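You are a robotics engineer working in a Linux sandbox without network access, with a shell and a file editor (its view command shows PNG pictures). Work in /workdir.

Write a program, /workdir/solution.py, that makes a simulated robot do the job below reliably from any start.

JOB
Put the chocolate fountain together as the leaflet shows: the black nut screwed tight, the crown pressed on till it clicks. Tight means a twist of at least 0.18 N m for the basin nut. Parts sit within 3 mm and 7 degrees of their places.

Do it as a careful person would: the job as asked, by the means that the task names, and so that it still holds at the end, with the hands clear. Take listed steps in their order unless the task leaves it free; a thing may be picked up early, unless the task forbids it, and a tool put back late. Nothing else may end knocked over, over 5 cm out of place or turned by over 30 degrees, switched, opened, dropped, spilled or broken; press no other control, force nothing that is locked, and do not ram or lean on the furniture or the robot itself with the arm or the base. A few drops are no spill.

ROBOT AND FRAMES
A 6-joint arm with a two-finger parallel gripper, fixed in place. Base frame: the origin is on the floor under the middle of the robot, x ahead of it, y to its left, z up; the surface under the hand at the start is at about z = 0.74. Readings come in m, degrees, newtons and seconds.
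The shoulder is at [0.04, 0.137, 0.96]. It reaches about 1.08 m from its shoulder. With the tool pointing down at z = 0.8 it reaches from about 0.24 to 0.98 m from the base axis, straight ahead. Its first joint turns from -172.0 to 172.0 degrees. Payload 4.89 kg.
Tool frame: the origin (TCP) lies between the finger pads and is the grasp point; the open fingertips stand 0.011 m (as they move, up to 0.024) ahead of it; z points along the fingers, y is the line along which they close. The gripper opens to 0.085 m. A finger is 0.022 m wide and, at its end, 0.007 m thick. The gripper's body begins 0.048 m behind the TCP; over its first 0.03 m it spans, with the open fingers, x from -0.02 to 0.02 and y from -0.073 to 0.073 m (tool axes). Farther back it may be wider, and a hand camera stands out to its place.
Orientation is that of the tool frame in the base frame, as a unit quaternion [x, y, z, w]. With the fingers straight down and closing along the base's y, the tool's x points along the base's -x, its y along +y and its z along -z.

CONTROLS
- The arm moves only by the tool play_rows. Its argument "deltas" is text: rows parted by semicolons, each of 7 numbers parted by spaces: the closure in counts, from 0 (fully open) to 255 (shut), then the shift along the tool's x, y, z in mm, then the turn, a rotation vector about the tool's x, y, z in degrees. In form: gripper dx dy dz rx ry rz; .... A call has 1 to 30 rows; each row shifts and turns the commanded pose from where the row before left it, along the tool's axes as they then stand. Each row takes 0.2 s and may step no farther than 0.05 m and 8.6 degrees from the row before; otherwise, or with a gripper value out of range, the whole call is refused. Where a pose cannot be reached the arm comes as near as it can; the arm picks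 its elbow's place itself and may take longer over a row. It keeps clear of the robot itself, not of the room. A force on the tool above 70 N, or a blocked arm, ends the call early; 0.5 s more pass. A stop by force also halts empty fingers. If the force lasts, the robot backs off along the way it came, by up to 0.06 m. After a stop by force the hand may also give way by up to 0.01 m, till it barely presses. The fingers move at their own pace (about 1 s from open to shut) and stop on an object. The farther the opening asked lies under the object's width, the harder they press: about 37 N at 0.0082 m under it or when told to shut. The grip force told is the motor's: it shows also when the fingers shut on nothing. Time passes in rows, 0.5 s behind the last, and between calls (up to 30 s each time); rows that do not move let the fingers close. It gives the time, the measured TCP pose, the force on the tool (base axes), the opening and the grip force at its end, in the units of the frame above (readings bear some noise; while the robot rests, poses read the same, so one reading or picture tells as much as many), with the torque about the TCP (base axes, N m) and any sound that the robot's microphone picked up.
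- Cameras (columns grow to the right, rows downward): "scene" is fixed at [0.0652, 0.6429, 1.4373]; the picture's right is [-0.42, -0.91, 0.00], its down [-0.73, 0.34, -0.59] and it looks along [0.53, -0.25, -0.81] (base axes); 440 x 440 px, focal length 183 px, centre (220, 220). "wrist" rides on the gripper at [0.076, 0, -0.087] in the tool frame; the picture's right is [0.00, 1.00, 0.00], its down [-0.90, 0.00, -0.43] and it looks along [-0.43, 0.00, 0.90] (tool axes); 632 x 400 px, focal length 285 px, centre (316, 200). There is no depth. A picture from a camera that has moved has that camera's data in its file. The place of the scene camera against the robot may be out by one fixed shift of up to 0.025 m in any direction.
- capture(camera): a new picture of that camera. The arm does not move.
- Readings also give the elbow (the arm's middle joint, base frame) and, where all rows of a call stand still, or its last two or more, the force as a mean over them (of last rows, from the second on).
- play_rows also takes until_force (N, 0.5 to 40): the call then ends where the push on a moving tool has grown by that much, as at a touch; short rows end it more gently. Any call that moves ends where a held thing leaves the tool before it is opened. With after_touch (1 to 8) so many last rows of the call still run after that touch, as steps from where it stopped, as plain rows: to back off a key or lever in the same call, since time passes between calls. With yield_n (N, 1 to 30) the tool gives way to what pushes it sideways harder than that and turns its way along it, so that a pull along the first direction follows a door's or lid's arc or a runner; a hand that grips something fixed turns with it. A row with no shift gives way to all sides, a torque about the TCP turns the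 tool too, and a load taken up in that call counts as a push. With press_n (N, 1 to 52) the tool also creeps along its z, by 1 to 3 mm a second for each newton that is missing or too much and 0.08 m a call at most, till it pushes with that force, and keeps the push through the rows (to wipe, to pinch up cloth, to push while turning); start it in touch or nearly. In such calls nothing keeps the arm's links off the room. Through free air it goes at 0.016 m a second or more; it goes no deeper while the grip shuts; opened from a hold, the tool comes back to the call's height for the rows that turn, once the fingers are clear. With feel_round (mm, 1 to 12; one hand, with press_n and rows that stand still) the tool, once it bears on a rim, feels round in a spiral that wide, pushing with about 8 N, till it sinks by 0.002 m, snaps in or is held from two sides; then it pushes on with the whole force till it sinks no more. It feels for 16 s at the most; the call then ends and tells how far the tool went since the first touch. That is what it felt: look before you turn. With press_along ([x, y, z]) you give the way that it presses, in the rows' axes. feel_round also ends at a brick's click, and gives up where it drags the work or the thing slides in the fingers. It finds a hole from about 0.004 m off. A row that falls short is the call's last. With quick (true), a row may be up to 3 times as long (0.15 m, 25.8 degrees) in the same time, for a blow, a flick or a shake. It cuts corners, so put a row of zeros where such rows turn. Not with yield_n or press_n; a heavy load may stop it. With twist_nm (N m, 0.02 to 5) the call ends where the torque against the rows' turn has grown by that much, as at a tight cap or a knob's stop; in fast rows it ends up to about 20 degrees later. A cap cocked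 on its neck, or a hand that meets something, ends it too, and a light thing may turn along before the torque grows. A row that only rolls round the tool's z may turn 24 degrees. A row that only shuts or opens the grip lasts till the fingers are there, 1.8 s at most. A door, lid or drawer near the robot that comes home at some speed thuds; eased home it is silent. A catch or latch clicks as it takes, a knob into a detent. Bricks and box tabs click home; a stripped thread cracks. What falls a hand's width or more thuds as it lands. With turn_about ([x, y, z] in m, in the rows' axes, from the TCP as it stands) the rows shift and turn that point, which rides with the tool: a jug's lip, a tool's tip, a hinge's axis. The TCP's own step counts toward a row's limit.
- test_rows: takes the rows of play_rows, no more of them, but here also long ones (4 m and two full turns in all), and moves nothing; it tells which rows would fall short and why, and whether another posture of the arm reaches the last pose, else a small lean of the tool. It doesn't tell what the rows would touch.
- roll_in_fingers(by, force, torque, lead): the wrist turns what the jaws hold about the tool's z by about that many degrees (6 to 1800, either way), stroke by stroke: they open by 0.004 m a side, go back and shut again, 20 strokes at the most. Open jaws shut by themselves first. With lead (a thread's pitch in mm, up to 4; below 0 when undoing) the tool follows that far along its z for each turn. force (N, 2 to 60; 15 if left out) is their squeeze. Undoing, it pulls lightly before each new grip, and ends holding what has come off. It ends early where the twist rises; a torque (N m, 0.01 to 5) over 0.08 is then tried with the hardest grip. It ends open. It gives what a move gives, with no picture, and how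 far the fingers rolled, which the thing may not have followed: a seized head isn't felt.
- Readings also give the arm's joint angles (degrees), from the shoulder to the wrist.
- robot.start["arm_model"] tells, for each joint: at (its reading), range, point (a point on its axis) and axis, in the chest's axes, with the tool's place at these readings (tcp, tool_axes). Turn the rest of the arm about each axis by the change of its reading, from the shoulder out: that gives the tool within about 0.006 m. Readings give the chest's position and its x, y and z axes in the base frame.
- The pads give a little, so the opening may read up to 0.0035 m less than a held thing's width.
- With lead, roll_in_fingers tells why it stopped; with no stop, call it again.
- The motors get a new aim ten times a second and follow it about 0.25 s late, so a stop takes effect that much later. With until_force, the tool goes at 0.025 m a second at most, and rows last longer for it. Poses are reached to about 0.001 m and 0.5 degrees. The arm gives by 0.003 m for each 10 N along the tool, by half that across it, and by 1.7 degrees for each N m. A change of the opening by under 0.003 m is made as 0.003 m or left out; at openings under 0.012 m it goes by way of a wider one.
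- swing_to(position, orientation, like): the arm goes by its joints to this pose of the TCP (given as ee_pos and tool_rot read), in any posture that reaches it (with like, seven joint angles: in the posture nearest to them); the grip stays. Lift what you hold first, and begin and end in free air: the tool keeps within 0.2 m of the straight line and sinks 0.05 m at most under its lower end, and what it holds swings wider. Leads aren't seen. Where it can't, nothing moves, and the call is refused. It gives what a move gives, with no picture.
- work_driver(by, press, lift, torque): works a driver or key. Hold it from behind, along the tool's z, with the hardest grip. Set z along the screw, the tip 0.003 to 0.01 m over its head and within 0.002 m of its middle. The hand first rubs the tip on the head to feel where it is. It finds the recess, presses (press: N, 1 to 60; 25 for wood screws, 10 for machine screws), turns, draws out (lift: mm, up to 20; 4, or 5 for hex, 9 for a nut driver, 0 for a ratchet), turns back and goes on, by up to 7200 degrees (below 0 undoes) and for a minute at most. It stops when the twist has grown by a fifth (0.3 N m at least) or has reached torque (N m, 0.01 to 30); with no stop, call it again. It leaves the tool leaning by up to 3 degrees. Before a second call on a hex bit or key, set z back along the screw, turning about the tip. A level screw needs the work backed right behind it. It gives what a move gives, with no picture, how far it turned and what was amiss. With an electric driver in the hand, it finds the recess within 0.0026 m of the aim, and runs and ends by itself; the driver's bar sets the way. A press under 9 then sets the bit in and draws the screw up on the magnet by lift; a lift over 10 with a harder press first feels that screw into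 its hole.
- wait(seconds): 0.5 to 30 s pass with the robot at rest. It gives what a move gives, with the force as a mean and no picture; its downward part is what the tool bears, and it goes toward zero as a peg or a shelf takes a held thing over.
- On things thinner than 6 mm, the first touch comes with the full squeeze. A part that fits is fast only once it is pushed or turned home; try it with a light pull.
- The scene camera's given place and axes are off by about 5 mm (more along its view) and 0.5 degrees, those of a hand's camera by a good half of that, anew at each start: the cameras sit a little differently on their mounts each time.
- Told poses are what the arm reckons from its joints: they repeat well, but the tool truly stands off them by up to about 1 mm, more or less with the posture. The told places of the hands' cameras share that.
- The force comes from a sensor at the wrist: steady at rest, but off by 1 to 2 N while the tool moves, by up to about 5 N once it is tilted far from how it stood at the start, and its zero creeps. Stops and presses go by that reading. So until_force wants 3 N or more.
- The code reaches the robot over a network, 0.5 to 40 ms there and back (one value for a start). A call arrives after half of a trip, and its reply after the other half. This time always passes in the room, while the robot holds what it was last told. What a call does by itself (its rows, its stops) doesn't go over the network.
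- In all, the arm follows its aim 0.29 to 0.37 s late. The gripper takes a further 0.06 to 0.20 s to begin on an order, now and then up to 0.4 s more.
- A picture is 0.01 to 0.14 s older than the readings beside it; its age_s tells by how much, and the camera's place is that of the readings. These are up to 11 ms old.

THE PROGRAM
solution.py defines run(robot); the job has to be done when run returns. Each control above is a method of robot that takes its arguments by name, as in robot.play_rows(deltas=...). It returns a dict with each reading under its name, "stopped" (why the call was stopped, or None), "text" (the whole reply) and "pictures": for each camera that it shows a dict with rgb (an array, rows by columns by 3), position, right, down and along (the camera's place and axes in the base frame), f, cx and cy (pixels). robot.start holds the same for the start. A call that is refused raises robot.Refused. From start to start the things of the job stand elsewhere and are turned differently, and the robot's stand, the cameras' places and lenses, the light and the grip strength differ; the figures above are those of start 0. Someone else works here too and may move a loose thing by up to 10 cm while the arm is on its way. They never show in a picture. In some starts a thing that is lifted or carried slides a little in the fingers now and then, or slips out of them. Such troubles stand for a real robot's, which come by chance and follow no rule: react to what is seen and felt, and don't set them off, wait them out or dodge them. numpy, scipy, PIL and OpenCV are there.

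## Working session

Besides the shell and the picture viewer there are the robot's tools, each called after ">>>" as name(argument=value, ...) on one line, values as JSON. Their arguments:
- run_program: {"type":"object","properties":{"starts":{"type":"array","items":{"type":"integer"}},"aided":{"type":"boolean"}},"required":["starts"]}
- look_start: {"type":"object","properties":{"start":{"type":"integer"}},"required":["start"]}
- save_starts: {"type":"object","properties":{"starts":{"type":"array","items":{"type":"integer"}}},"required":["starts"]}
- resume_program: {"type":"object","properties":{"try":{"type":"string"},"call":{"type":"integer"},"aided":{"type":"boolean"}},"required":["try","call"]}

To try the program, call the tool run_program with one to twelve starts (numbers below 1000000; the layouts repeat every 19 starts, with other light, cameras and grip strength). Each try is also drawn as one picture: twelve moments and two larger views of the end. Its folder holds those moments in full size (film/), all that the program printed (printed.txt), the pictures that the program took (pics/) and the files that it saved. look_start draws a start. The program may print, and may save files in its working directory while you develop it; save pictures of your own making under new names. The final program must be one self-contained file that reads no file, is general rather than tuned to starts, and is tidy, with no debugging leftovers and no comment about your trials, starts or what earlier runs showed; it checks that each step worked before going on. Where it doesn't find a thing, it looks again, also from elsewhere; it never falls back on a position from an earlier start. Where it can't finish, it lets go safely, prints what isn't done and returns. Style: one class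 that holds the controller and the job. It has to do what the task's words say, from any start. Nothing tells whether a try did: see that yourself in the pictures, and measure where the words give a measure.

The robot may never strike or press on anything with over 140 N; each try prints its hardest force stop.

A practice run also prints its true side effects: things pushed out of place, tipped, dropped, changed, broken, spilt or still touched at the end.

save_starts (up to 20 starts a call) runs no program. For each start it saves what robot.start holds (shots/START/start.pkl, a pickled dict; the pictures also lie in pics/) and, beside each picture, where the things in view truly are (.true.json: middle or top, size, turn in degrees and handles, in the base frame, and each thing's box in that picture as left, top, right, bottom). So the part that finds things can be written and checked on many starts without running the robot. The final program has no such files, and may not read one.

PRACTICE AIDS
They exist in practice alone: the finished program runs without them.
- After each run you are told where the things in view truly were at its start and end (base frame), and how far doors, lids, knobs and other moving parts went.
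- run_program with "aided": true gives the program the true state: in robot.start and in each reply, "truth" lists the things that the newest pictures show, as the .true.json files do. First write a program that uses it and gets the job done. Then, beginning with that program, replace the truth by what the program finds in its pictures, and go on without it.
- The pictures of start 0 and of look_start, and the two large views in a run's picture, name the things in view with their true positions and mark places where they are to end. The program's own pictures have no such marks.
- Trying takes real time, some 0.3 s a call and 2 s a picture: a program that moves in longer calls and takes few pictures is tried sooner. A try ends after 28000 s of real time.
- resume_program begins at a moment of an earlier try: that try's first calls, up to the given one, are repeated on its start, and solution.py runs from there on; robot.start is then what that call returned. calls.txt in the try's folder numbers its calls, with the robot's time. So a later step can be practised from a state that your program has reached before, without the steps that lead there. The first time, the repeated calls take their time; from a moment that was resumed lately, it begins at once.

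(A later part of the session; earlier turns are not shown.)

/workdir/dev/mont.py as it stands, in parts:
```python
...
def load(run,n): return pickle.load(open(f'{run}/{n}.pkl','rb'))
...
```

```bash
cd /workdir; cat src/b_vision.py
```

```text
# ---------------------------------------------------------------- edges in pictures

# The edges that show, in mm: rings as (radius, height), upright walls as (radius, bottom, top).
RINGS = {
    'base': [(70, 57), (54, 75), (10.3, 97), (7.3, 97)],
    'basin': [(84.3, 43), (80, 43), (12.7, 3)],
    'nut': [(17, 0), (17, 13), (12.3, 13)],
    'tower': [(24.5, 0), (24.5, 52), (21.5, 55), (21.5, 88), (18.5, 91), (18.5, 121), (15.5, 124), (15.5, 157),
              (12.5, 158)],
    'auger': [(6.5, 178), (6.5, 156)],
    'stand': [(13, 66)],
    'large tier': [(64, 0), (25, 26), (25, 42), (22, 42), (22, 23)],
    'medium tier': [(50, 0), (22, 22), (22, 37), (19, 37), (19, 19)],
    'small tier': [(38, 0), (19, 18.5), (19, 33), (16, 33), (16, 15.5)],
    'crown': [(19, 0), (28, 17), (28, 32), (26, 32), (18.8, 13), (9, 13)],
}
WALLS = {
    'base': [(70, 8, 57), (12, 78, 95)],
    'nut': [(17, 0, 13)],
    'tower': [(24.5, 0, 52), (21.5, 55, 88), (18.5, 91, 121), (15.5, 124, 157)],
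    'auger': [(6.5, 156, 178), (5, 16, 156)],
    'large tier': [(25, 26, 42)],
    'medium tier': [(22, 22, 37)],
    'small tier': [(19, 18.5, 33)],
    'crown': [(19, 0, 10), (28, 17, 32)],
}
STAND_TOP = [(-32, -32, 66), (32, -32, 66), (32, 32, 66), (-32, 32, 66)]

# camera: its pose as told; slopes: the brightness gradients; ridges: thin edges by their doubled direction.
View = namedtuple('View', 'camera tool opening focal centre rgb slopes ridges')


def make_view(picture, tool, opening):
    axes = Rotation.from_matrix(np.column_stack([picture['right'], picture['down'], picture['along']])).as_matrix()
    light = np.log(picture['rgb'].astype(np.float32) + 12)
    dx, dy = (ndimage.gaussian_filter(light, (0.8, 0.8, 0), order=order) for order in ((0, 1, 0), (1, 0, 0)))
    doubled = ((dx + 1j * dy) ** 2).mean(-1)
    strength, angle = np.sqrt(np.abs(doubled)), np.angle(doubled) / 2
    rows, columns = np.indices(strength.shape, np.float32)
    near, far = ([cv2.remap(strength, columns + d * np.cos(angle), rows + d * np.sin(angle), cv2.INTER_LINEAR)
                  for d in (-reach, reach)] for reach in (1, 3))
    sharp = np.maximum(strength - np.minimum(*far), 0) * (strength >= np.maximum(*near))
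    ridges = np.exp(2j * angle) * sharp ** 4 / (sharp ** 4 + (0.008 + 1.5 * np.median(strength)) ** 4)
    return View(pose_of(picture['position'], axes), tool, opening, picture['f'],
                np.array([picture['cx'], picture['cy']]) - 0.5, picture['rgb'], np.dstack([dx, dy]),
                np.dstack([ridges.real, ridges.imag]).astype(np.float32))


def project(view, points):
    local = (points - view.camera[:3, 3]) @ view.camera[:3, :3]
    return local[..., :2] / np.maximum(local[..., 2:], 1e-4) * view.focal + view.centre


def sample(image, pixels):
    """The image's values at the pixels; zero outside it."""
    flat = np.clip(pixels, -10, 10000).reshape(-1, 2).astype(np.float32)
    padded = np.pad(flat, ((0, -len(flat) % 512 or 512), (0, 0))).reshape(-1, 512, 2)
    values = cv2.remap(image, padded, None, cv2.INTER_LINEAR).reshape(-1, *image.shape[2:])
    return values[:len(flat)].reshape(pixels.shape[:-1] + image.shape[2:])


def free_pixels(view):
    """One where the fingers aren't in the way."""
    mask = np.zeros(view.rgb.shape[:2], np.uint8)
    mask[4:-14, 4:-4] = 1
    for half, outline in finger_slabs(view.opening):
        for side in (-1, 1):
            corners = np.array([(x, side * y, z) for y, z in outline for x in (-half, half)]) * MM
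            hull = cv2.convexHull(project(view, carried(view.tool, corners)).astype(np.int32))
            cv2.fillConvexPoly(mask, hull, 0)
            cv2.polylines(mask, [hull], True, 0, 6)
    return mask


def edges_of(body, view, spacing):
    """Points on the body's edges as the view has them, `spacing` pixels apart, and the edges' directions."""
    eye = (view.camera[:3, 3] - foot_of(body)) @ body.pose[:3, :3] / MM
    lines, points, tangents = [], [], []

    def count(length, middle):
        return int(length * view.focal / spacing / max(np.linalg.norm(eye - middle), 80)) + 3

    for radius, height in RINGS.get(body.name, ()):
        angles = np.linspace(0, 2 * np.pi, count(2 * np.pi * radius, height * UP) + 5, endpoint=False)
        points.append(radius * level(angles) + height * UP)
        tangents.append(level(angles + np.pi / 2))
    for radius, bottom, top in WALLS.get(body.name, ()):
        if math.hypot(*eye[:2]) > 1.2 * radius:
            for side in (-1, 1):
                out = radius * level(math.atan2(eye[1], eye[0]) + side * math.acos(radius / math.hypot(*eye[:2])))
                lines.append((out + bottom * UP, out + top * UP))
    if body.name == 'stand':
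        lines += zip(np.array(STAND_TOP, float), np.roll(STAND_TOP, 1, axis=0))
    if body.name == 'leaflet':
        across, top = np.array([BOARD_WIDTH / 2, 0, 0]), BOARD_LENGTH * np.array([0, math.sin(BOARD_LEAN), math.cos(BOARD_LEAN)])
        corners = np.array([-across, across, across + top, top - across]) / MM
        lines += zip(corners, np.roll(corners, 1, axis=0))
    for a, b in lines:
        middle = (a + b) / 2
        run = np.linspace(a, b, count(np.linalg.norm(np.cross(b - a, unit(eye - middle))), middle))[1:-1]
        points.append(run)
        tangents.append(np.broadcast_to(unit(b - a), run.shape))
    return carried(body.pose, np.concatenate(points) * MM), np.concatenate(tangents) @ body.pose[:3, :3].T


def in_sight(points, eye, bodies):
    """Which points no body hides from the eye, by marching along their rays."""
    clear = np.ones(len(points), bool)
    rays, lengths = unit(eye - points), np.linalg.norm(eye - points, axis=1)
    for body in bodies:
        live, gone = np.flatnonzero(clear), np.full(clear.sum(), 1.2 * MM)
        while len(live):
            gap = distance_to(body, points[live] + gone[:, None] * rays[live])
            clear[live[gap < -0.6 * MM]] = False
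            gone += np.maximum(gap, 1.2 * MM + 0.01 * gone)
            going = (gap >= -0.6 * MM) & (gone < lengths[live])
            live, gone = live[going], gone[going]
    return clear


def visible_edges(view, bodies, others=(), spacing=4):
    """The bodies' edge points that the view shows, with their pixels and the edges' normals in the picture."""
    free, found = free_pixels(view), []
    for body in bodies:
        points, tangents = edges_of(body, view, spacing)
        keep = sample(free, project(view, points)) > 0
        hiding = [other for other in (*bodies, *others) if other is not body or body.name not in ('auger', 'leaflet')]
        keep[keep] = in_sight(points[keep], view.camera[:3, 3], hiding)
        found.append(np.hstack([points, tangents])[keep])
    points, tangents = np.hsplit(np.concatenate(found), 2)
    pixels = project(view, points)
    return points, pixels, unit(project(view, points + 1e-4 * tangents) - pixels) @ [[0, -1], [1, 0]]


def pixel_rates(view, points, normals):
    """How many pixels each edge moves along its normal for a metre's shift of its point."""
    local = (points - view.camera[:3, 3]) @ view.camera[:3, :3]
    rates = np.column_stack([normals, -(normals * local[:, :2]).sum(1) / local[:, 2]]) * view.focal / local[:, 2:]
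    return rates @ view.camera[:3, :3].T


def twist_rates(points, rates, frame):
    return np.hstack([rates @ frame[:3, :3], np.cross(points - frame[:3, 3], rates) @ frame[:3, :3]])


def edge_offsets(view, pixels, normals, reach):
    """How far along its normal the picture's edge lies from each pixel, and a weight for it (zero for none)."""
    steps = np.arange(-reach - 0.5, reach + 0.51, 0.5)
    slopes = sample(view.slopes, pixels[:, None] + steps[:, None] * normals[:, None])
    nx, ny = normals[:, None, :1], normals[:, None, 1:]
    across = np.sqrt(((slopes[..., :3] * nx + slopes[..., 3:] * ny) ** 2).mean(-1))
    along = np.sqrt(((slopes[..., :3] * ny - slopes[..., 3:] * nx) ** 2).mean(-1))
    before, here, after = across[:, :-2], across[:, 1:-1], across[:, 2:]
    trust = (here > before) * (here >= after) * here ** 2 / (here ** 2 + 8 * along[:, 1:-1] ** 2 + 0.02 ** 2)
    best = np.arange(len(pixels)), np.argmax(trust * np.sqrt(here) * np.exp(-(steps[1:-1] / reach) ** 2), axis=1)
    curve = np.minimum(before[best] - 2 * here[best] + after[best], -1e-9)
    return steps[1:-1][best[1]] + np.clip(0.25 * (before[best] - after[best]) / curve, -0.25, 0.25), trust[best]


def robust_solve(rates, offsets, trust, spread, so_far, scale):
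    """The change of some unknowns that lays the edges on the picture's; `spread` is how far they may be off."""
    free = np.asarray(spread) > 0
    rates, stiffness = rates[:, free], (1.5 / np.asarray(spread)[free]) ** 2
    change, weights = np.zeros(len(free)), trust
    for _ in range(6):
        change[free] = np.linalg.solve((rates.T * weights) @ rates + np.diag(stiffness),
                                       (rates.T * weights) @ offsets - stiffness * so_far[free])
        weights = trust / (1 + ((offsets - rates @ change[free]) / scale) ** 2)
    return change


def agreement(view, pixels, normals, blur):
    """About 1 where the picture has an edge with this normal within `blur` pixels, about 0 in clutter."""
    ridges = sample(cv2.GaussianBlur(view.ridges, (0, 0), blur) * (2.5 * blur), pixels)
    nx, ny = normals.T
    return np.minimum(ridges[..., 0] * (nx ** 2 - ny ** 2) + ridges[..., 1] * 2 * nx * ny, 1)


def support(sights, bodies):
    """The share of the bodies' edges that the pictures bear out, and on how many points that rests.

    A sight is a view together with the other bodies that may be in the way in it.
    """
    total = count = 0
    for view, others in sights:
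        _, pixels, normals = visible_edges(view, bodies, others)
        total, count = total + agreement(view, pixels, normals, 1.0).sum(), count + len(pixels)
    return total / (count + 10), count


def best_twist(sights, bodies, twists, blur):
    """The bodies after that one of the twists (in the first body's frame) which suits the pictures best."""
    frame = bodies[0].pose
    moves = frame @ nudge(twists) @ np.linalg.inv(frame)
    total, count = np.zeros(len(moves)), np.zeros(len(moves))
    for view, others in sights:
        points, _, normals = visible_edges(view, bodies, others, spacing=7)
        pixels = project(view, carried(moves, points))
        shown = sample(free_pixels(view), pixels) > 0
        total, count = total + (agreement(view, pixels, normals, blur) * shown).sum(1), count + shown.sum(1)
    return [moved(body, moves[np.argmax(total / (count + 0.3 * count.max() + 1))]) for body in bodies]


def refine(sights, bodies, spread, reaches=(3, 2, 1.5)):
    """The bodies, moved as one till their edges lie on those of the pictures."""
    so_far = np.zeros(6)
    for reach in reaches:
        frame, rows = bodies[0].pose, []
        for view, others in sights:
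            points, pixels, normals = visible_edges(view, bodies, others)
            rows.append((twist_rates(points, pixel_rates(view, points, normals), frame),
                         *edge_offsets(view, pixels, normals, reach)))
        change = robust_solve(*map(np.concatenate, zip(*rows)), spread, so_far, reach / 3)
        so_far += change
        bodies = [moved(body, frame @ nudge(change) @ np.linalg.inv(frame)) for body in bodies]
    return bodies


def grid(*ranges):
    return np.stack(np.meshgrid(*[np.atleast_1d(values) for values in ranges], indexing='ij'), -1).reshape(-1, len(ranges))


def on_plane(view, pixels, height):
    rays = np.column_stack([(pixels - view.centre) / view.focal, np.ones(len(pixels))]) @ view.camera[:3, :3].T
    eye = view.camera[:3, 3]
    return eye[:2] + rays[:, :2] * ((height - eye[2]) / np.minimum(rays[:, 2], -1e-3))[:, None]


def edge_pixels(view):
    """The picture's thin edges: pixels, normals and weights."""
    ridges = view.ridges @ [1, 1j] * free_pixels(view)
    rows, columns = np.nonzero(np.abs(ridges) > 0.2)
    return np.column_stack([columns, rows]), level(np.angle(ridges[rows, columns]) / 2)[:, :2], np.abs(ridges[rows, columns])


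def ring_centres(views, rings, middle, reach, count):
    """The likeliest places of an upright axis with these rings (radius, z), by the votes of all edge pixels."""
    cell = 2 * MM
    bins = int(2 * reach / cell)
    corner = middle[:2] - reach
    votes = np.zeros((len(rings), bins, bins), np.float32)
    for view in views:
        pixels, normals, weights = edge_pixels(view)
        for tally, (radius, height) in zip(votes, rings):
            spots = on_plane(view, pixels, height)
            step = on_plane(view, pixels + normals @ [[0, 1], [-1, 0]], height) - spots
            share = weights * np.minimum(np.linalg.norm(step, axis=1), 2.5 * MM) / (2 * np.pi * radius)
            for side in (-radius, radius):
                cells = np.floor((spots + side * unit(step) @ [[0, 1], [-1, 0]] - corner) / cell).astype(int)
                inside = np.all((cells >= 0) & (cells < bins), axis=1)
                np.add.at(tally, tuple(cells[inside].T), share[inside])
    total = 0
    for tally, (radius, _) in zip(votes, rings):
        blur = 1 + radius / 0.06
        peaks = (cv2.GaussianBlur(tally, (0, 0), blur) - cv2.GaussianBlur(tally, (0, 0), 4 * blur)) * blur ** 2
        total = total + np.sqrt(np.maximum(peaks, 0) * radius)
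    tops = np.argwhere(total == ndimage.maximum_filter(total, 7))
    return corner + (tops[np.argsort(-total[tuple(tops.T)])[:count]] + 0.5) * cell


def calibrate(views, bodies):
    """Adjusts the camera's mount, the table's height and the bodies' places till all the views agree.

    Returns the correction of the mount and the bodies.
    """
    spread = np.r_[3 * MM, 3 * MM, 5 * MM, 0.006, 0.006, 0.006, 3 * MM, np.full(2 * len(bodies), 0.02)]
    so_far = np.zeros(len(spread))
    for reach in (6, 6, 4, 4, 3, 2, 2, 1.5, 1.5):
        rows = []
        for view in views:
            view = view._replace(camera=view.camera @ nudge(so_far[:6]))
            for index, body in enumerate(bodies):
                points, pixels, normals = visible_edges(view, [body], [other for other in bodies if other is not body])
                rates, row = pixel_rates(view, points, normals), np.zeros((len(points), len(spread)))
                row[:, :6], row[:, 6] = -twist_rates(points, rates, view.camera), rates[:, 2]
                row[:, 7 + 2 * index:9 + 2 * index] = rates[:, :2]
                rows.append((row, *edge_offsets(view, pixels, normals, reach)))
        change = robust_solve(*map(np.concatenate, zip(*rows)), spread, so_far, reach / 3)
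        so_far += change
        bodies = [moved(body, pose_of([*shift, change[6]])) for body, shift in zip(bodies, change[7:].reshape(-1, 2))]
    return nudge(so_far[:6]), bodies
```

```bash
cd /workdir; cat src/c_head.py src/c_plan.py dev/job_truth.py
```

```text
# ---------------------------------------------------------------- the job

LIFTS = {'auger': 0.075}
SPARE_OPENING, RELEASE_OPENING = 0.02, 0.014
HOVER = 0.015
TRAVEL_ROOM = 0.025


class FountainBuilder:
    def __init__(self, robot):
        self.robot = robot
        self.arm = read_arm(robot.start)
        self.table = TABLE
        self.things = {}
        self.boards = []
        self.built = []
        self.held = None
        self.closure = 0
        self.note(robot.start)

    # ------------------------------------------------------------ moving

    def note(self, reply):
        self.reading = reply
        self.pose = pose_of(reply['ee_pos'], Rotation.from_quat(reply['tool_rot']).as_matrix())
        self.opening = min(reply['finger_gap'], FULL_OPENING)
        return reply

    def play(self, poses, **options):
        """Runs through the poses, a row for each, and tells why it was stopped, if it was."""
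        rows = []
        for before, after in zip([self.pose, *poses], poses):
            step = np.linalg.inv(before) @ after
            numbers = [*step[:3, 3] / MM, *Rotation.from_matrix(step[:3, :3]).as_rotvec(degrees=True)]
            rows.append(f'{self.closure} ' + ' '.join(f'{number:.3f}' for number in numbers))
        for first in range(0, len(rows), 30):
            if self.note(self.robot.play_rows(deltas='; '.join(rows[first:first + 30]), **options))['stopped']:
                break
        if self.held and self.opening < 2 * MM:
            raise RuntimeError(f'the {self.held.name} slipped out of the fingers')
        return self.reading['stopped']

    def line(self, goal, pace=0.02, **options):
        shift = goal[:3, 3] - self.pose[:3, 3]
        spin = Rotation.from_matrix(goal[:3, :3] @ self.pose[:3, :3].T).as_rotvec()
        count = int(max(np.linalg.norm(shift) / pace, np.linalg.norm(spin) / 0.1)) + 1
        part = np.arange(1, count + 1)[:, None] / count
        return self.play(pose_of(self.pose[:3, 3] + part * shift, turn(part * spin) @ self.pose[:3, :3]), **options)

    def set_fingers(self, opening):
        self.closure = int(round(255 * (1 - np.clip(opening / FULL_OPENING, 0, 1))))
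        self.play([self.pose])

    def travel(self, goal):
        stopped = self.play(self.route(goal))
        if stopped:
            raise RuntimeError(f'stopped on the way: {stopped}')

    def route(self, goal):
        """Poses that lead to the goal with room to spare: straight if it can be, else over or round things."""
        start, end = polar_state(self.arm, self.pose), polar_state(self.arm, goal)
        chance = np.random.default_rng(0)
        ways = [[start, end]]
        for height in np.arange(0.85, 1.3, 0.04):
            for radius in (1.1, 0.9, 0.8, 0.7, 0.55):
                lifted = [np.r_[min(s[0], radius), s[1], max(s[2], height), s[3:]] for s in (start, end)]
                ways.append([start, *lifted, end])
        for _ in range(300):
            vias = [start + (end - start) * chance.uniform(low, low + 0.4, 6) for low in (-0.1, 0.7)]
            for via, near in zip(vias, (start, end)):
                via[:4] += chance.normal([-0.03, 0, 0.08, 0], [0.08, 0.12, 0.08, 0.3])
                via[4:] = near[4:]
            ways.append([start, *vias, end])
        ways.sort(key=lambda way: sum(map(span, way, way[1:])))
        at_ends = self.room(np.array([self.pose, goal]), self.opening, self.held)
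        for wanted in (TRAVEL_ROOM, TRAVEL_ROOM / 3):
            for way in ways:
                states = np.concatenate([np.linspace(a, b, 2 * int(span(a, b) / 0.028 + 1) + 1)[1:]
                                         for a, b in zip(way, way[1:]) if span(a, b) > 1e-6] or [[end, end]])
                poses = polar_poses(self.arm, states)
                away = [np.linalg.norm(poses[:, :3, 3] - pose[:3, 3], axis=1) for pose in (self.pose, goal)]
                needed = np.minimum.reduce([np.full(len(poses), wanted)]
                                           + [max(room, -0.01) - 3 * MM + 0.15 * d for room, d in zip(at_ends, away)])
                if all((self.room(poses[first::4], self.opening, self.held) > needed[first::4]).all()
                       for first in (0, 2, 1, 3) if first < len(poses)):
                    return poses[1::2]
        raise RuntimeError('no free way for the arm')

    # ------------------------------------------------------------ planning

    def fountain(self):
        """The base and what has been put on it."""
        foot = self.things['base'].foot
        return [self.things['base']] + [Body(name, foot + STEPS[name].seat * UP, UP) for name in self.built]

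    def bodies(self):
        return self.fountain() + [body for name, body in self.things.items() if name != 'base']

    def room(self, poses, opening, held=None, fingered=(), without=()):
        """How far hand, arm and held part stay from everything at each pose; -1 where the arm can't go.

        The fingers' ends may be at the `fingered` things, and the held part may be at any thing if some are named.
        """
        joints, balls = solve_arm(self.arm, poses)
        possible = np.all((joints > self.arm.limits[:, 0]) & (joints < self.arm.limits[:, 1]), axis=-1)
        result = np.full(possible.shape, -1.0)
        if not possible.any():
            return result
        local, ends = hand_points(round(opening, 3))
        hand = carried(poses[possible], local)
        groups = {'ends': (hand[:, ends], 0), 'hand': (hand[:, ~ends], 0), 'arm': (balls[possible], LINK_RADIUS)}
        if held:
            groups['held'] = (carried(poses[possible] @ frame_of(held), skin_of(held.name)), 0)
        bodies = [body for body in self.bodies() if body.name not in without]
        bodies.append(Body('knob', self.things['base'].foot, UP))
        least = np.full(len(hand), 0.05)
        for kind, (points, radius) in groups.items():
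            gaps = [distance_to_board(board, points) for board in self.boards]
            if kind != 'arm':
                gaps.append(np.linalg.norm((points - self.arm.shoulder)[..., :2], axis=-1) - 0.22)
            if not (fingered and kind in ('ends', 'held')):
                gaps.append(points[..., 2] - self.table)
            for gap in gaps:
                least = np.minimum(least, gap.min(-1) - radius)
            middle = points.mean(1)
            extent = np.linalg.norm(points - middle[:, None], axis=-1).max() + radius + 0.05
            for body in bodies:
                if kind in ('ends', 'held') and body.name in fingered:
                    continue
                near = distance_to(body, middle) < extent
                if near.any():
                    least[near] = np.minimum(least[near], distance_to(body, points[near]).min(-1) - radius)
        result[possible] = least
        return result

    def best_heading(self, foot, grasp, rises, opening, **options):
        """The hand's best pose round an upright part that moves up and down over `foot`: (merit, room, pose)."""
        headings = np.radians(np.arange(0, 360, 7.5))
        poses = pose_of(foot, turn(headings[:, None] * UP)) @ grasp
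        room = self.room(shifted(poses[:, None], np.array(rises)[:, None] * UP), opening, **options).min(1)
        joints = np.nan_to_num(solve_arm(self.arm, poses)[0])
        strain = 0.25 * np.abs(joints[:, 5]) + 0.3 * np.abs(joints[:, 4] - np.pi / 2) + np.maximum(joints[:, 2] - 2.3, 0)
        merit = np.minimum(room / 0.004, 2 + np.minimum(room, 0.025) / 0.012) - strain
        best = np.argmax(np.where(room > 0, merit, room - 100))
        return merit[best], room[best], poses[best]

    def plan_pick(self, name, grasp, foot):
        height = LIFTS.get(name, 0.04)
        return self.best_heading(foot, grasp, (0, height / 3, height), STEPS[name].width + SPARE_OPENING,
                                 fingered=(name,), without=(name,))

    def plan_fit(self, name, grasp):
        step = STEPS[name]
        travel = step.entry + HOVER - step.seat
        return self.best_heading(self.things['base'].foot + step.seat * UP, grasp, np.linspace(0, travel, 5),
                                 step.width + RELEASE_OPENING, fingered=('base', *self.built), without=(name,))

    def choose_grasp(self, name):
        best = None
        for grasp in grasps_for(name):
            merit, room, pose = self.plan_pick(name, grasp.pose, self.things[name].foot)
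            if room <= 0: continue
            other, room, _ = self.plan_fit(name, grasp.pose)
            total = min(merit, other) + 0.3 * max(merit, other) - grasp.cost
            if room > 0 and (best is None or total > best[0]): best = total, pose
        return best[1]

    def log(self, tag):
        l = self.reading
        extra={k:v for k,v in l.items() if k not in ('stopped','text','clock','ee_pos','tool_rot','force','ft_torque','finger_gap','gripper_force','joint angles','elbow',"joints allow a turn about the tool's z of",'chest position','chest axes','truth','pictures')}
        foot = '' if not self.held else ((moved(self.held,self.pose).foot-self.things['base'].foot)*1e3).round(1)
        print(tag, 't', l['clock'], foot, 'F', l['force'], 'T', l['ft_torque'], 'gap', l['finger_gap'], l['stopped'] or '', extra or '', file=LOG, flush=True)

    def take(self, reply):
        for t in reply.get('truth') or []:
            if t['name'] in SHORT: self.T[SHORT[t['name']]] = t

    def look(self, tag, name, scene=False):
        r = self.robot.capture(camera='wrist'); self.take(r)
        if scene: self.take(self.robot.capture(camera='scene'))
        self.count += 1
        pickle.dump(dict(pic=r['pictures']['wrist'], truth=r['truth'], T=self.T, pose=self.pose, opening=self.opening, held=self.held and tuple(self.held), built=self.built, name=name), open(f'{self.count:02d}_{name.split()[0]}_{tag}.pkl', 'wb'))
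        self.absorb()
        t = self.T.get(name)
        if t: print('   TRUE', tag, name, ((np.array(t['centre'])-self.things['base'].foot)[:2]*1e3).round(1), 'tilt', t['tilt'], t['foot_top_z'], file=LOG, flush=True)

    def absorb(self):
        self.boards = []
        for k, t in self.T.items():
            x, y, _ = t['centre']; a = math.radians(t['yaw'])
            if 'leaf' in k: self.boards.append(Board(np.array([x, y, .74]) - 0.0965 * level(a + np.pi / 2), a))
            elif k not in self.built and not (self.held and self.held.name == k):
                foot = np.array([x, y, .74 + (AUGER_FOOT if k == 'auger' else 0)]) + (0.003 * level(a + np.pi / 2) if k == 'base' else 0)
                if k in self.things and np.linalg.norm(foot - self.things[k].foot) > 0.01: print('MOVED', k, foot - self.things[k].foot, file=LOG)
                self.things[k] = Body(k, foot, UP)

    def job(self, index):
        self.count = 0; self.T = {}
        for k, (x, y, a) in LAYOUTS[index].items(): self.T[{'large':'large tier','medium':'medium tier','small':'small tier'}.get(k,k)] = dict(centre=[x+(.003*math.sin(math.radians(a)) if k=='base' else 0), y-(.003*math.cos(math.radians(a)) if k=='base' else 0), 0], yaw=a, tilt=0, foot_top_z=0)
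        self.absorb()
        for name, step in STEPS.items():
            print('==', name, file=LOG)
            for _ in range(3):
                before = self.things[name].foot
                pose = self.choose_grasp(name)
                self.set_fingers(step.width + SPARE_OPENING)
                self.travel(shifted(pose, LIFTS.get(name, 0.04) * UP))
                self.look('above', name)
                if np.linalg.norm(self.things[name].foot - before) < 0.005: break
            pose = shifted(pose, self.things[name].foot - before)
            self.line(shifted(pose, 0.015 * UP)); self.line(pose, 0.005, until_force=6); self.log('at grasp %.0f'%np.degrees(np.arcsin(-pose[2,0])))
            self.set_fingers(0); self.play([self.pose] * 2); self.log('shut')
            body = self.things.pop(name); self.held = moved(body, np.linalg.inv(pose))
            self.look('shut', name)
            self.line(shifted(pose, LIFTS.get(name, 0.04) * UP), 0.01); self.log('lifted')
            grasp = np.linalg.inv(frame_of(self.held))
            for _ in range(3):
                before = self.things['base'].foot
                _, room, seat = self.plan_fit(name, grasp)
                hover = shifted(seat, (step.entry + HOVER - step.seat) * UP)
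                lean = np.degrees(np.arcsin(-hover[2, 0]))
                aside = shifted(hover, 0.01 * UP + (0.11 * hover[:3, 1] if lean > 25 else -0.08 * unit(hover[:3, 0] * [1, 1, 0])))
                self.travel(aside); self.look('aside', name)
                self.travel(hover); self.line(hover); self.look('hover', name, scene=True)
                if np.linalg.norm(self.things['base'].foot - before) < 0.005: break
            t = self.T[name]
            if True:
                err = np.r_[(self.things['base'].foot - t['centre'])[:2], 0]; print('   correction', (err * 1e3).round(1), file=LOG)
                if np.linalg.norm(err) > 0.0012: seat = shifted(seat, err + (self.pose - hover)[:3, 3] * [1, 1, 0])
            stop = self.line(shifted(seat, (step.entry - step.seat + 0.003) * UP), 0.005, until_force=5); self.log('entry')
            if not stop and step.entry - step.seat > 0.05: stop = self.line(shifted(seat, 0.026 * UP), 0.005, until_force=5); self.log('near')
            if not stop: stop = self.line(shifted(seat, -0.004 * UP), 0.003, until_force=5); self.log('touch')
            self.look('touch', name, scene=True)
            down = [float(v) for v in -self.pose[2, :3]]
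            if name == 'crown':
                self.play([self.pose] * 10, press_n=32, press_along=down); self.log('pressed'); print(self.reading['text'], file=LOG)
                self.look('pressed', name, scene=True)
            elif name not in ('nut','basin') and self.pose[2, 3] - seat[2, 3] > 0.003:
                self.play([self.pose] * 10, press_n=8, press_along=down, feel_round=3); self.log('felt'); print(self.reading['text'], file=LOG)
                self.look('felt', name, scene=True)
            self.held = None; self.built.append(name)
            self.set_fingers(step.width + RELEASE_OPENING)
            self.line(shifted(self.pose, (step.entry + HOVER - step.seat) * UP)); self.log('clear')
            self.look('done', name, scene=True)
            if name == 'nut':
                _, room, seat = self.plan_fit(name, grasps_for(name)[0].pose)
                self.travel(shifted(seat, 0.04 * UP)); self.look('over', name); self.line(shifted(seat, 0.02 * UP)); self.line(shifted(seat, 0.006 * UP), 0.004, until_force=5)
                for _ in range(4):
                    self.note(self.robot.roll_in_fingers(by=720, lead=2, torque=0.24)); self.log('rolled')
                    if self.reading['stopped']: break
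                self.set_fingers(step.width + RELEASE_OPENING); self.line(shifted(self.pose, 0.04 * UP)); self.look('tight', name, scene=True)
        print('done')

import pickle
LOG=open('log.txt','w')
SHORT={'fountain base':'base','fountain basin':'basin','large fountain tier':'large tier','medium fountain tier':'medium tier','small fountain tier':'small tier','basin nut':'nut','fountain tower':'tower','fountain crown':'crown','white auger':'auger','auger stand':'stand','fountain leaflet':'leaflet','box leaflet':'leaflet2'}
def run(robot):
    seen={SHORT[t['name']]:t['centre'] for t in robot.start['truth'] if t['name'] in SHORT}
    index=min(LAYOUTS,key=lambda i:sum(math.dist(seen[k][:2],LAYOUTS[i][k][:2]) for k in seen if k in LAYOUTS[i]))
    b=FountainBuilder(robot)
    try: b.job(index)
    except RuntimeError as e:
        print('FAILED',e); b.log('FAILED '+str(e)); n=b.held.name if b.held else 'base'; b.robot.wait(seconds=2); b.look('failed',n,scene=True)
```

```bash
cd /workdir; cat dev/vis.py dev/t1.py dev/t2.py dev/mont.py dev/short.sh; ls runs | head -80; ls runs/010_start19 start0/pics
```

```text
import sys,pickle,time,glob,os
exec(open('/workdir/src/a_geometry.py').read()+open('/workdir/src/b_vision.py').read())
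L=pickle.load(open('/workdir/dev/layouts.pkl','rb'))
NM={'large':'large tier','medium':'medium tier','small':'small tier'}
def rundir(s): return glob.glob(f'/workdir/runs/01[01]_start{s}')[0]
def load(f):
    d=pickle.load(open(f,'rb'))
    tool=d['pose'] if 'pose' in d else pose_of(d['ee'],Rotation.from_quat(d['rot']).as_matrix())
    return make_view(d['pic'],tool,d.get('opening',0.085)),d
def true_bodies(l):
    out={}
    for k,(x,y,a) in L[l].items():
        a=np.radians(a)
        if 'leaf' in k: out[k]=Body('leaflet',pose_of(np.array([x,y,.74])-0.0965*level(a+np.pi/2),turn(a*UP)))
        else: out[NM.get(k,k)]=Body(NM.get(k,k),pose_of([x,y,.74+(.006 if k=='auger' else 0)],turn(a*UP)))
    return out
def draw(view,bodies,others=(),sc=2):
    im=cv2.resize(view.rgb,None,fx=sc,fy=sc,interpolation=cv2.INTER_CUBIC)
    m=cv2.resize(free_pixels(view),None,fx=sc,fy=sc,interpolation=cv2.INTER_NEAREST); im[cv2.morphologyEx(m,cv2.MORPH_GRADIENT,np.ones((2,2)))>0]=(255,255,0)
    if bodies:
      _,px,n=visible_edges(view,bodies,others); o,t=edge_offsets(view,px,n,1.5)
      for p,oo,tt in zip(px,o,t):
        x,y=((p+.5)*sc-.5).round().astype(int); im[y:y+2,x:x+2]=(0,255,0) if tt>.3 and abs(oo)<.8 else (255,0,0)
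    return im
def sheet(ims,cols,out='/workdir/dev/m.png'):
    ims=list(ims)
    while len(ims)%cols: ims.append(np.zeros_like(ims[0]))
    cv2.imwrite(out,np.vstack([np.hstack(ims[i:i+cols]) for i in range(0,len(ims),cols)])[:,:,::-1])
from vis import *
for s in range(19,38):
    t=time.time()
    V=[load(f'{rundir(s)}/{n}.pkl')[0] for n in 'v0 v1 v2 v3 v4 v5'.split()]; T=true_bodies(s%19); out=[]
    for name in RINGS:
        rings=[(r*MM,foot_of(T[name])[2]+z*MM) for r,z in RINGS[name]]
        c=ring_centres(V,rings,foot_of(T['base']),0.55,30); d=np.linalg.norm(c-foot_of(T[name])[:2],axis=1); k=np.flatnonzero(d<0.009)
        out.append('%s %s'%(name[:3], '%d(%.0f)'%(k[0],d[k[0]]*1e3) if len(k) else '--'))
    print(s,' '.join(out),'%.1fs'%(time.time()-t))
v=V[4]; r=np.hypot(*np.moveaxis(v.ridges,-1,0))
sheet([draw(v,list(T.values()),sc=1.5),cv2.cvtColor(cv2.resize((r*255).astype(np.uint8),None,fx=1.5,fy=1.5),cv2.COLOR_GRAY2RGB)],2)
from vis import *
from multiprocessing import Pool
def one(s):
    t=time.time()
    V=[load(f'{rundir(s)}/{n}.pkl')[0] for n in 'v0 v1 v2 v3 v4 v5 c0 c1 c2'.split()]; T=true_bodies(s%19)
    names=[n for n in RINGS if n not in('auger','stand')]; B=[]
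    for name in names:
        rings=[(r*MM,foot_of(T[name])[2]+z*MM) for r,z in RINGS[name]]
        c=ring_centres(V[:6],rings,foot_of(T[name]),0.02,1)[0]; B.append(Body(name,pose_of([*c,.74])))
    m,B=calibrate(V,B)
    V=[v._replace(camera=v.camera@m) for v in V]
    err=np.array([foot_of(b)-foot_of(T[b.name]) for b in B])*1e3
    print(s,'mount',(m[:3,3]*1e3).round(1),np.degrees(Rotation.from_matrix(m[:3,:3]).as_rotvec()).round(2),'mean',err.mean(0).round(1),'max',np.abs(err-err.mean(0)).max().round(1),[round(float(support([(v,[o for o in B if o is not b]) for v in V],[b])[0]),2) for b in B],'%.1fs'%(time.time()-t),flush=True)
    return m,[tuple(b) for b in B]
if __name__=='__main__':
    cv2.setNumThreads(1)
    R=Pool(2).map(one,range(19,38),1); pickle.dump(dict(zip(range(19,38),R)),open('cal.pkl','wb'))
import pickle,cv2,numpy as np,sys,os
def load(run,n): return pickle.load(open(f'{run}/{n}.pkl','rb'))
def mont(ims,cols,out):
    h=max(i.shape[0] for i in ims);w=max(i.shape[1] for i in ims)
    ims=[cv2.copyMakeBorder(i,0,h-i.shape[0],0,w-i.shape[1],0) for i in ims]
    while len(ims)%cols: ims.append(np.zeros_like(ims[0]))
    cv2.imwrite(out,np.vstack([np.hstack(ims[i:i+cols]) for i in range(0,len(ims),cols)])[:,:,::-1])
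if __name__=='__main__':
    run,cols,sc=sys.argv[1],int(sys.argv[2]),float(sys.argv[3]); ims=[]
    for n in sys.argv[4:]:
        im=load(run,n)['pic']['rgb']; im=cv2.resize(im,None,fx=sc,fy=sc,interpolation=cv2.INTER_CUBIC).copy()
        cv2.putText(im,n,(5,20),0,0.6,(255,255,0),2); ims.append(im)
    mont(ims,cols,'/workdir/dev/m.png')
sed -e "s/ {'stopped in row.*//; s/: the force on the tool changed by as much.*/ FORCE/" -e '/^\(clock\|ee_pos\|tool_rot\|force\|mean force\|ft_torque\|finger_gap\|gripper_force\|joint\|elbow\|chest\)/d' "$@"
002_start0
003_start0
004_start13
005_start18
006_start18
007_start18
008_start18
009_start18
010_start19
010_start20
010_start21
010_start22
010_start23
010_start24
010_start25
010_start26
010_start27
010_start28
011_start29
011_start30
011_start31
011_start32
011_start33
011_start34
011_start35
011_start36
011_start37
012_start0
012_start1
012_start13
013_start0
013_start1
013_start13
013_start5
runs/010_start19:
c0.pkl
c1.pkl
c2.pkl
calls.txt
film
film.png
pics
printed.txt
scene.pkl
solution.py
start.pkl
v0.pkl
v1.pkl
v2.pkl
v3.pkl
v4.pkl
v5.pkl

start0/pics:
000_scene.json
000_scene.png
000_wrist.json
000_wrist.png
```

View /workdir/start0/pics/000_scene.png

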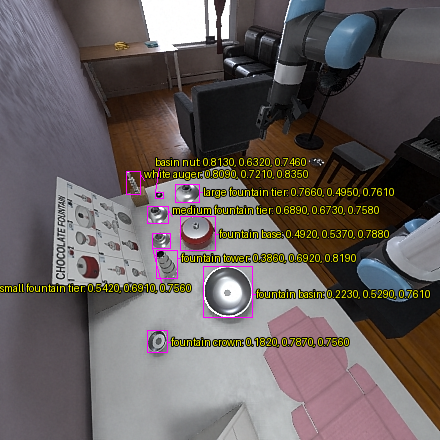

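View /workdir/start0/pics/000_wrist.png

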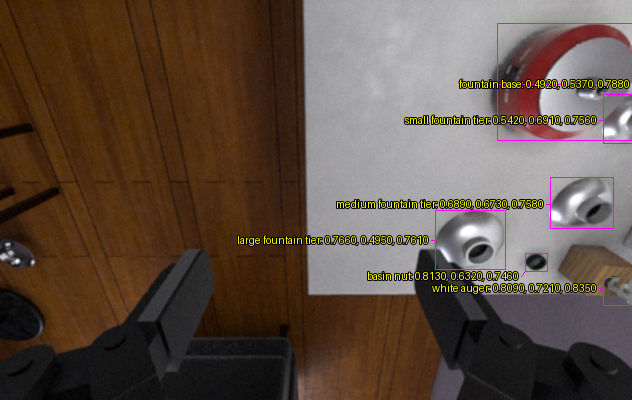

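```bash
cd /workdir/dev; python3 mont.py ../runs/010_start19 3 1 v0 v1 v2 v3 v4 v5 c0 c1 c2; cat ../runs/010_start19/solution.py | tail -50; python3 -c "
import pickle
L=pickle.load(open('layouts.pkl','rb'))
import numpy as np
for i,l in L.items() if isinstance(L,dict) else enumerate(L):
    print(i,' '.join('%s(%.2f,%.2f,%.0f)'%(k[:8],*v) for k,v in l.items() if k in('base','stand','auger','leaflet','leaflet2','nut')))
"
```

```text
def bearing(p): return math.degrees(math.atan2(p[1],p[0]-0.06))
class Ex(Arm):
    def __init__(s,robot):
        super().__init__(robot); s.K=Kin(robot.start); s.T={}; s.upd(robot.start)
    def upd(s,r):
        for t in r.get('truth') or []: s.T[t['name'].replace('fountain','').replace('white','').replace('tier','').replace('basin nut','nut').strip()]=t
    def look(s,tag,*names,wrist=True):
        if wrist: s.snap(tag)
        r=s.r.capture(camera='scene'); s.upd(r)
        for n in names: print('   TRUE',tag,n,s.T[n]['centre'],'yaw',s.T[n]['yaw'],'tilt',s.T[n]['tilt'],s.T[n]['foot_top_z'])
    def xy(s,n): return np.array([*s.T[n]['centre'][:2],0])
    def go(s,p,R=None,step=0.04,**kw):
        R=s.R if R is None else R
        if not s.K.ok(p,R,1): raise RuntimeError(f'unreachable {p} {s.K.ik(np.array(p),R)}')
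        s.move(p,R,step,**kw)
        if s.last['stopped']: s.show('STOP')
    def fingers(s,c,n=1):
        s.grip=c; s.play([[c,0,0,0,0,0,0]]*n); s.say('fingers %d'%c)
    def opening(s,w): s.fingers(int(round(255*(1-w/0.085))))
    def say(s,tag):
        l=s.last
        print(tag,'t',l['clock'],'pos',l['ee_pos'],'F',l['force'],'T',l['ft_torque'],'gap',l['finger_gap'],l['gripper_force'],'stop',l['stopped'],{k:v for k,v in l.items() if k not in ('stopped','text','clock','ee_pos','tool_rot','force','ft_torque','finger_gap','gripper_force','joint angles','elbow',"joints allow a turn about the tool's z of",'chest position','chest axes','truth','pictures')})
    def rest(s,tag='rest'): s.last=s.r.wait(seconds=0.5); s.say(tag)
def polar(a,p,R,head):
    p=np.array(p,float); o=np.array([0.06,0,0])
    b0,b1=bearing(a.p),bearing(p); r0,r1=np.linalg.norm((a.p-o)[:2]),np.linalg.norm((p-o)[:2]); z0=a.p[2]; h0=a.head
    n=int(max(abs(b1-b0)*0.0175*max(r0,r1)/0.03,abs(r1-r0)/0.03,abs(p[2]-z0)/0.03,abs(head-h0)/8,1))+1
    rows=[]
    for k in range(1,n+1):
        t=k/n; q=o+hd(b0+(b1-b0)*t)*(r0+(r1-r0)*t)+Z*(z0+(p[2]-z0)*t); Rk=down(h0+(head-h0)*t)
        rows+=a.rows(q,Rk,0.049,8.5); a.p,a.R=q,Rk
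    for i in range(0,len(rows),30):
        a.play(rows[i:i+30])
        if a.last['stopped']: a.show('STOP')
    a.head=head
def run(robot):
    a=Ex(robot); a.head=180; B=a.xy('base'); be=bearing(B); o=np.array([0.06,0,0])
    pickle.dump(robot.start,open('start.pkl','wb'))
    a.move([*a.p[:2],1.09]); k=0
    for r,db in [(0.48,38),(0.48,12),(0.48,-15),(0.76,-15),(0.76,12),(0.76,38)]:
        polar(a,o+hd(be+db)*r+Z*1.09,None,be+db+180); a.last=robot.wait(seconds=0.5); a.snap(f'v{k}'); k+=1
    for i,dh in enumerate((-100,0,100)):
        h=be+180+dh; p=B+hd(h)*0.02+Z*0.955
        if i==0: polar(a,p+Z*0.12,None,h)
        polar(a,p,None,h); a.snap(f'c{i}'); a.show('c'); print('   wanted',p.round(4),Rot.from_matrix(down(h)).as_quat().round(3))
    for i in range(3):
        m=np.array(a.last['ee_pos']); Rm=Rot.from_quat(a.last['tool_rot']).as_matrix()
        print('err',((m-p)*1e3).round(1),np.degrees(Rot.from_matrix(Rm@down(h).T).as_rotvec()).round(2))
        a.move(a.p+p-m,down(h)@Rm.T@a.R)
    a.snap('scene','scene')
0 base(0.49,0.54,-12) auger(0.81,0.72,-95) nut(0.81,0.63,-145) leaflet(0.56,0.88,2) stand(0.81,0.72,-5) leaflet2(-0.26,0.71,0)
1 base(0.76,-0.07,-123) auger(1.13,-0.07,-136) nut(1.06,-0.13,-168) stand(1.13,-0.07,-46) leaflet(1.09,0.22,-44)
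2 base(0.56,0.54,-5) auger(0.81,0.69,-62) nut(0.57,0.39,109) stand(0.81,0.69,28) leaflet(0.53,0.89,1) leaflet2(-0.26,0.71,0)
3 base(0.47,0.53,3) auger(0.76,0.66,-104) nut(0.58,0.41,-119) leaflet(0.51,0.89,-2) stand(0.76,0.66,-14)
4 base(0.54,0.44,137) auger(0.79,0.74,-86) nut(0.69,0.51,-163) stand(0.79,0.74,4) leaflet(0.53,0.89,1)
5 base(0.38,0.56,1) auger(0.59,0.68,-70) nut(0.69,0.73,-64) stand(0.59,0.68,20) leaflet(0.44,0.89,-2)
6 base(0.39,0.60,-179) auger(0.72,0.74,-98) nut(0.59,0.45,-32) leaflet(0.51,0.92,-2) stand(0.72,0.74,-8) leaflet2(-0.36,0.76,0)
7 base(0.48,0.54,126) auger(0.67,0.70,-113) nut(0.57,0.32,79) stand(0.67,0.70,-23) leaflet(0.45,0.89,0)
8 base(0.41,0.54,-12) auger(0.71,0.68,-71) nut(0.54,0.49,16) leaflet(0.46,0.89,-1) stand(0.71,0.68,19) leaflet2(-0.36,0.71,0)
9 base(0.47,0.51,10) auger(0.69,0.72,-100) nut(0.62,0.51,130) stand(0.69,0.72,-10) leaflet(0.58,0.89,0)
10 base(0.38,0.49,11) auger(0.63,0.73,-92) nut(0.51,0.54,-110) stand(0.63,0.73,-2) leaflet(0.48,0.88,-1)
11 base(0.44,0.51,-158) auger(0.68,0.71,-73) nut(0.47,0.33,-180) stand(0.68,0.71,17) leaflet(0.46,0.88,0) leaflet2(-0.36,0.71,0)
12 base(0.43,0.57,85) auger(0.73,0.73,-90) nut(0.53,0.43,154) stand(0.73,0.73,-1) leaflet(0.55,0.94,0) leaflet2(-0.26,0.76,0)
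13 base(0.31,0.57,-6) auger(0.57,0.67,-108) nut(0.28,0.42,121) leaflet(0.35,0.89,-2) stand(0.57,0.67,-18) leaflet2(-0.46,0.71,0)
14 base(0.46,0.57,2) auger(0.79,0.64,-87) nut(0.56,0.43,-88) leaflet(0.52,0.89,1) stand(0.79,0.64,3) leaflet2(-0.31,0.71,0)
15 base(0.33,0.58,-4) auger(0.64,0.81,-73) nut(0.45,0.53,51) leaflet(0.37,0.94,0) stand(0.64,0.81,17) leaflet2(-0.41,0.76,0)
16 base(0.40,0.66,-1) auger(0.67,0.78,-99) nut(0.69,0.69,89) leaflet(0.46,0.98,0) stand(0.67,0.78,-9) leaflet2(-0.36,0.81,0)
17 base(0.38,0.45,23) nut(0.57,0.47,156) stand(0.67,0.71,-27) leaflet(0.43,0.89,-1) auger(0.67,0.71,-117)
18 base(0.31,0.45,14) auger(0.62,0.67,-118) nut(0.44,0.48,-123) stand(0.62,0.67,-28) leaflet(0.36,0.88,0)
```

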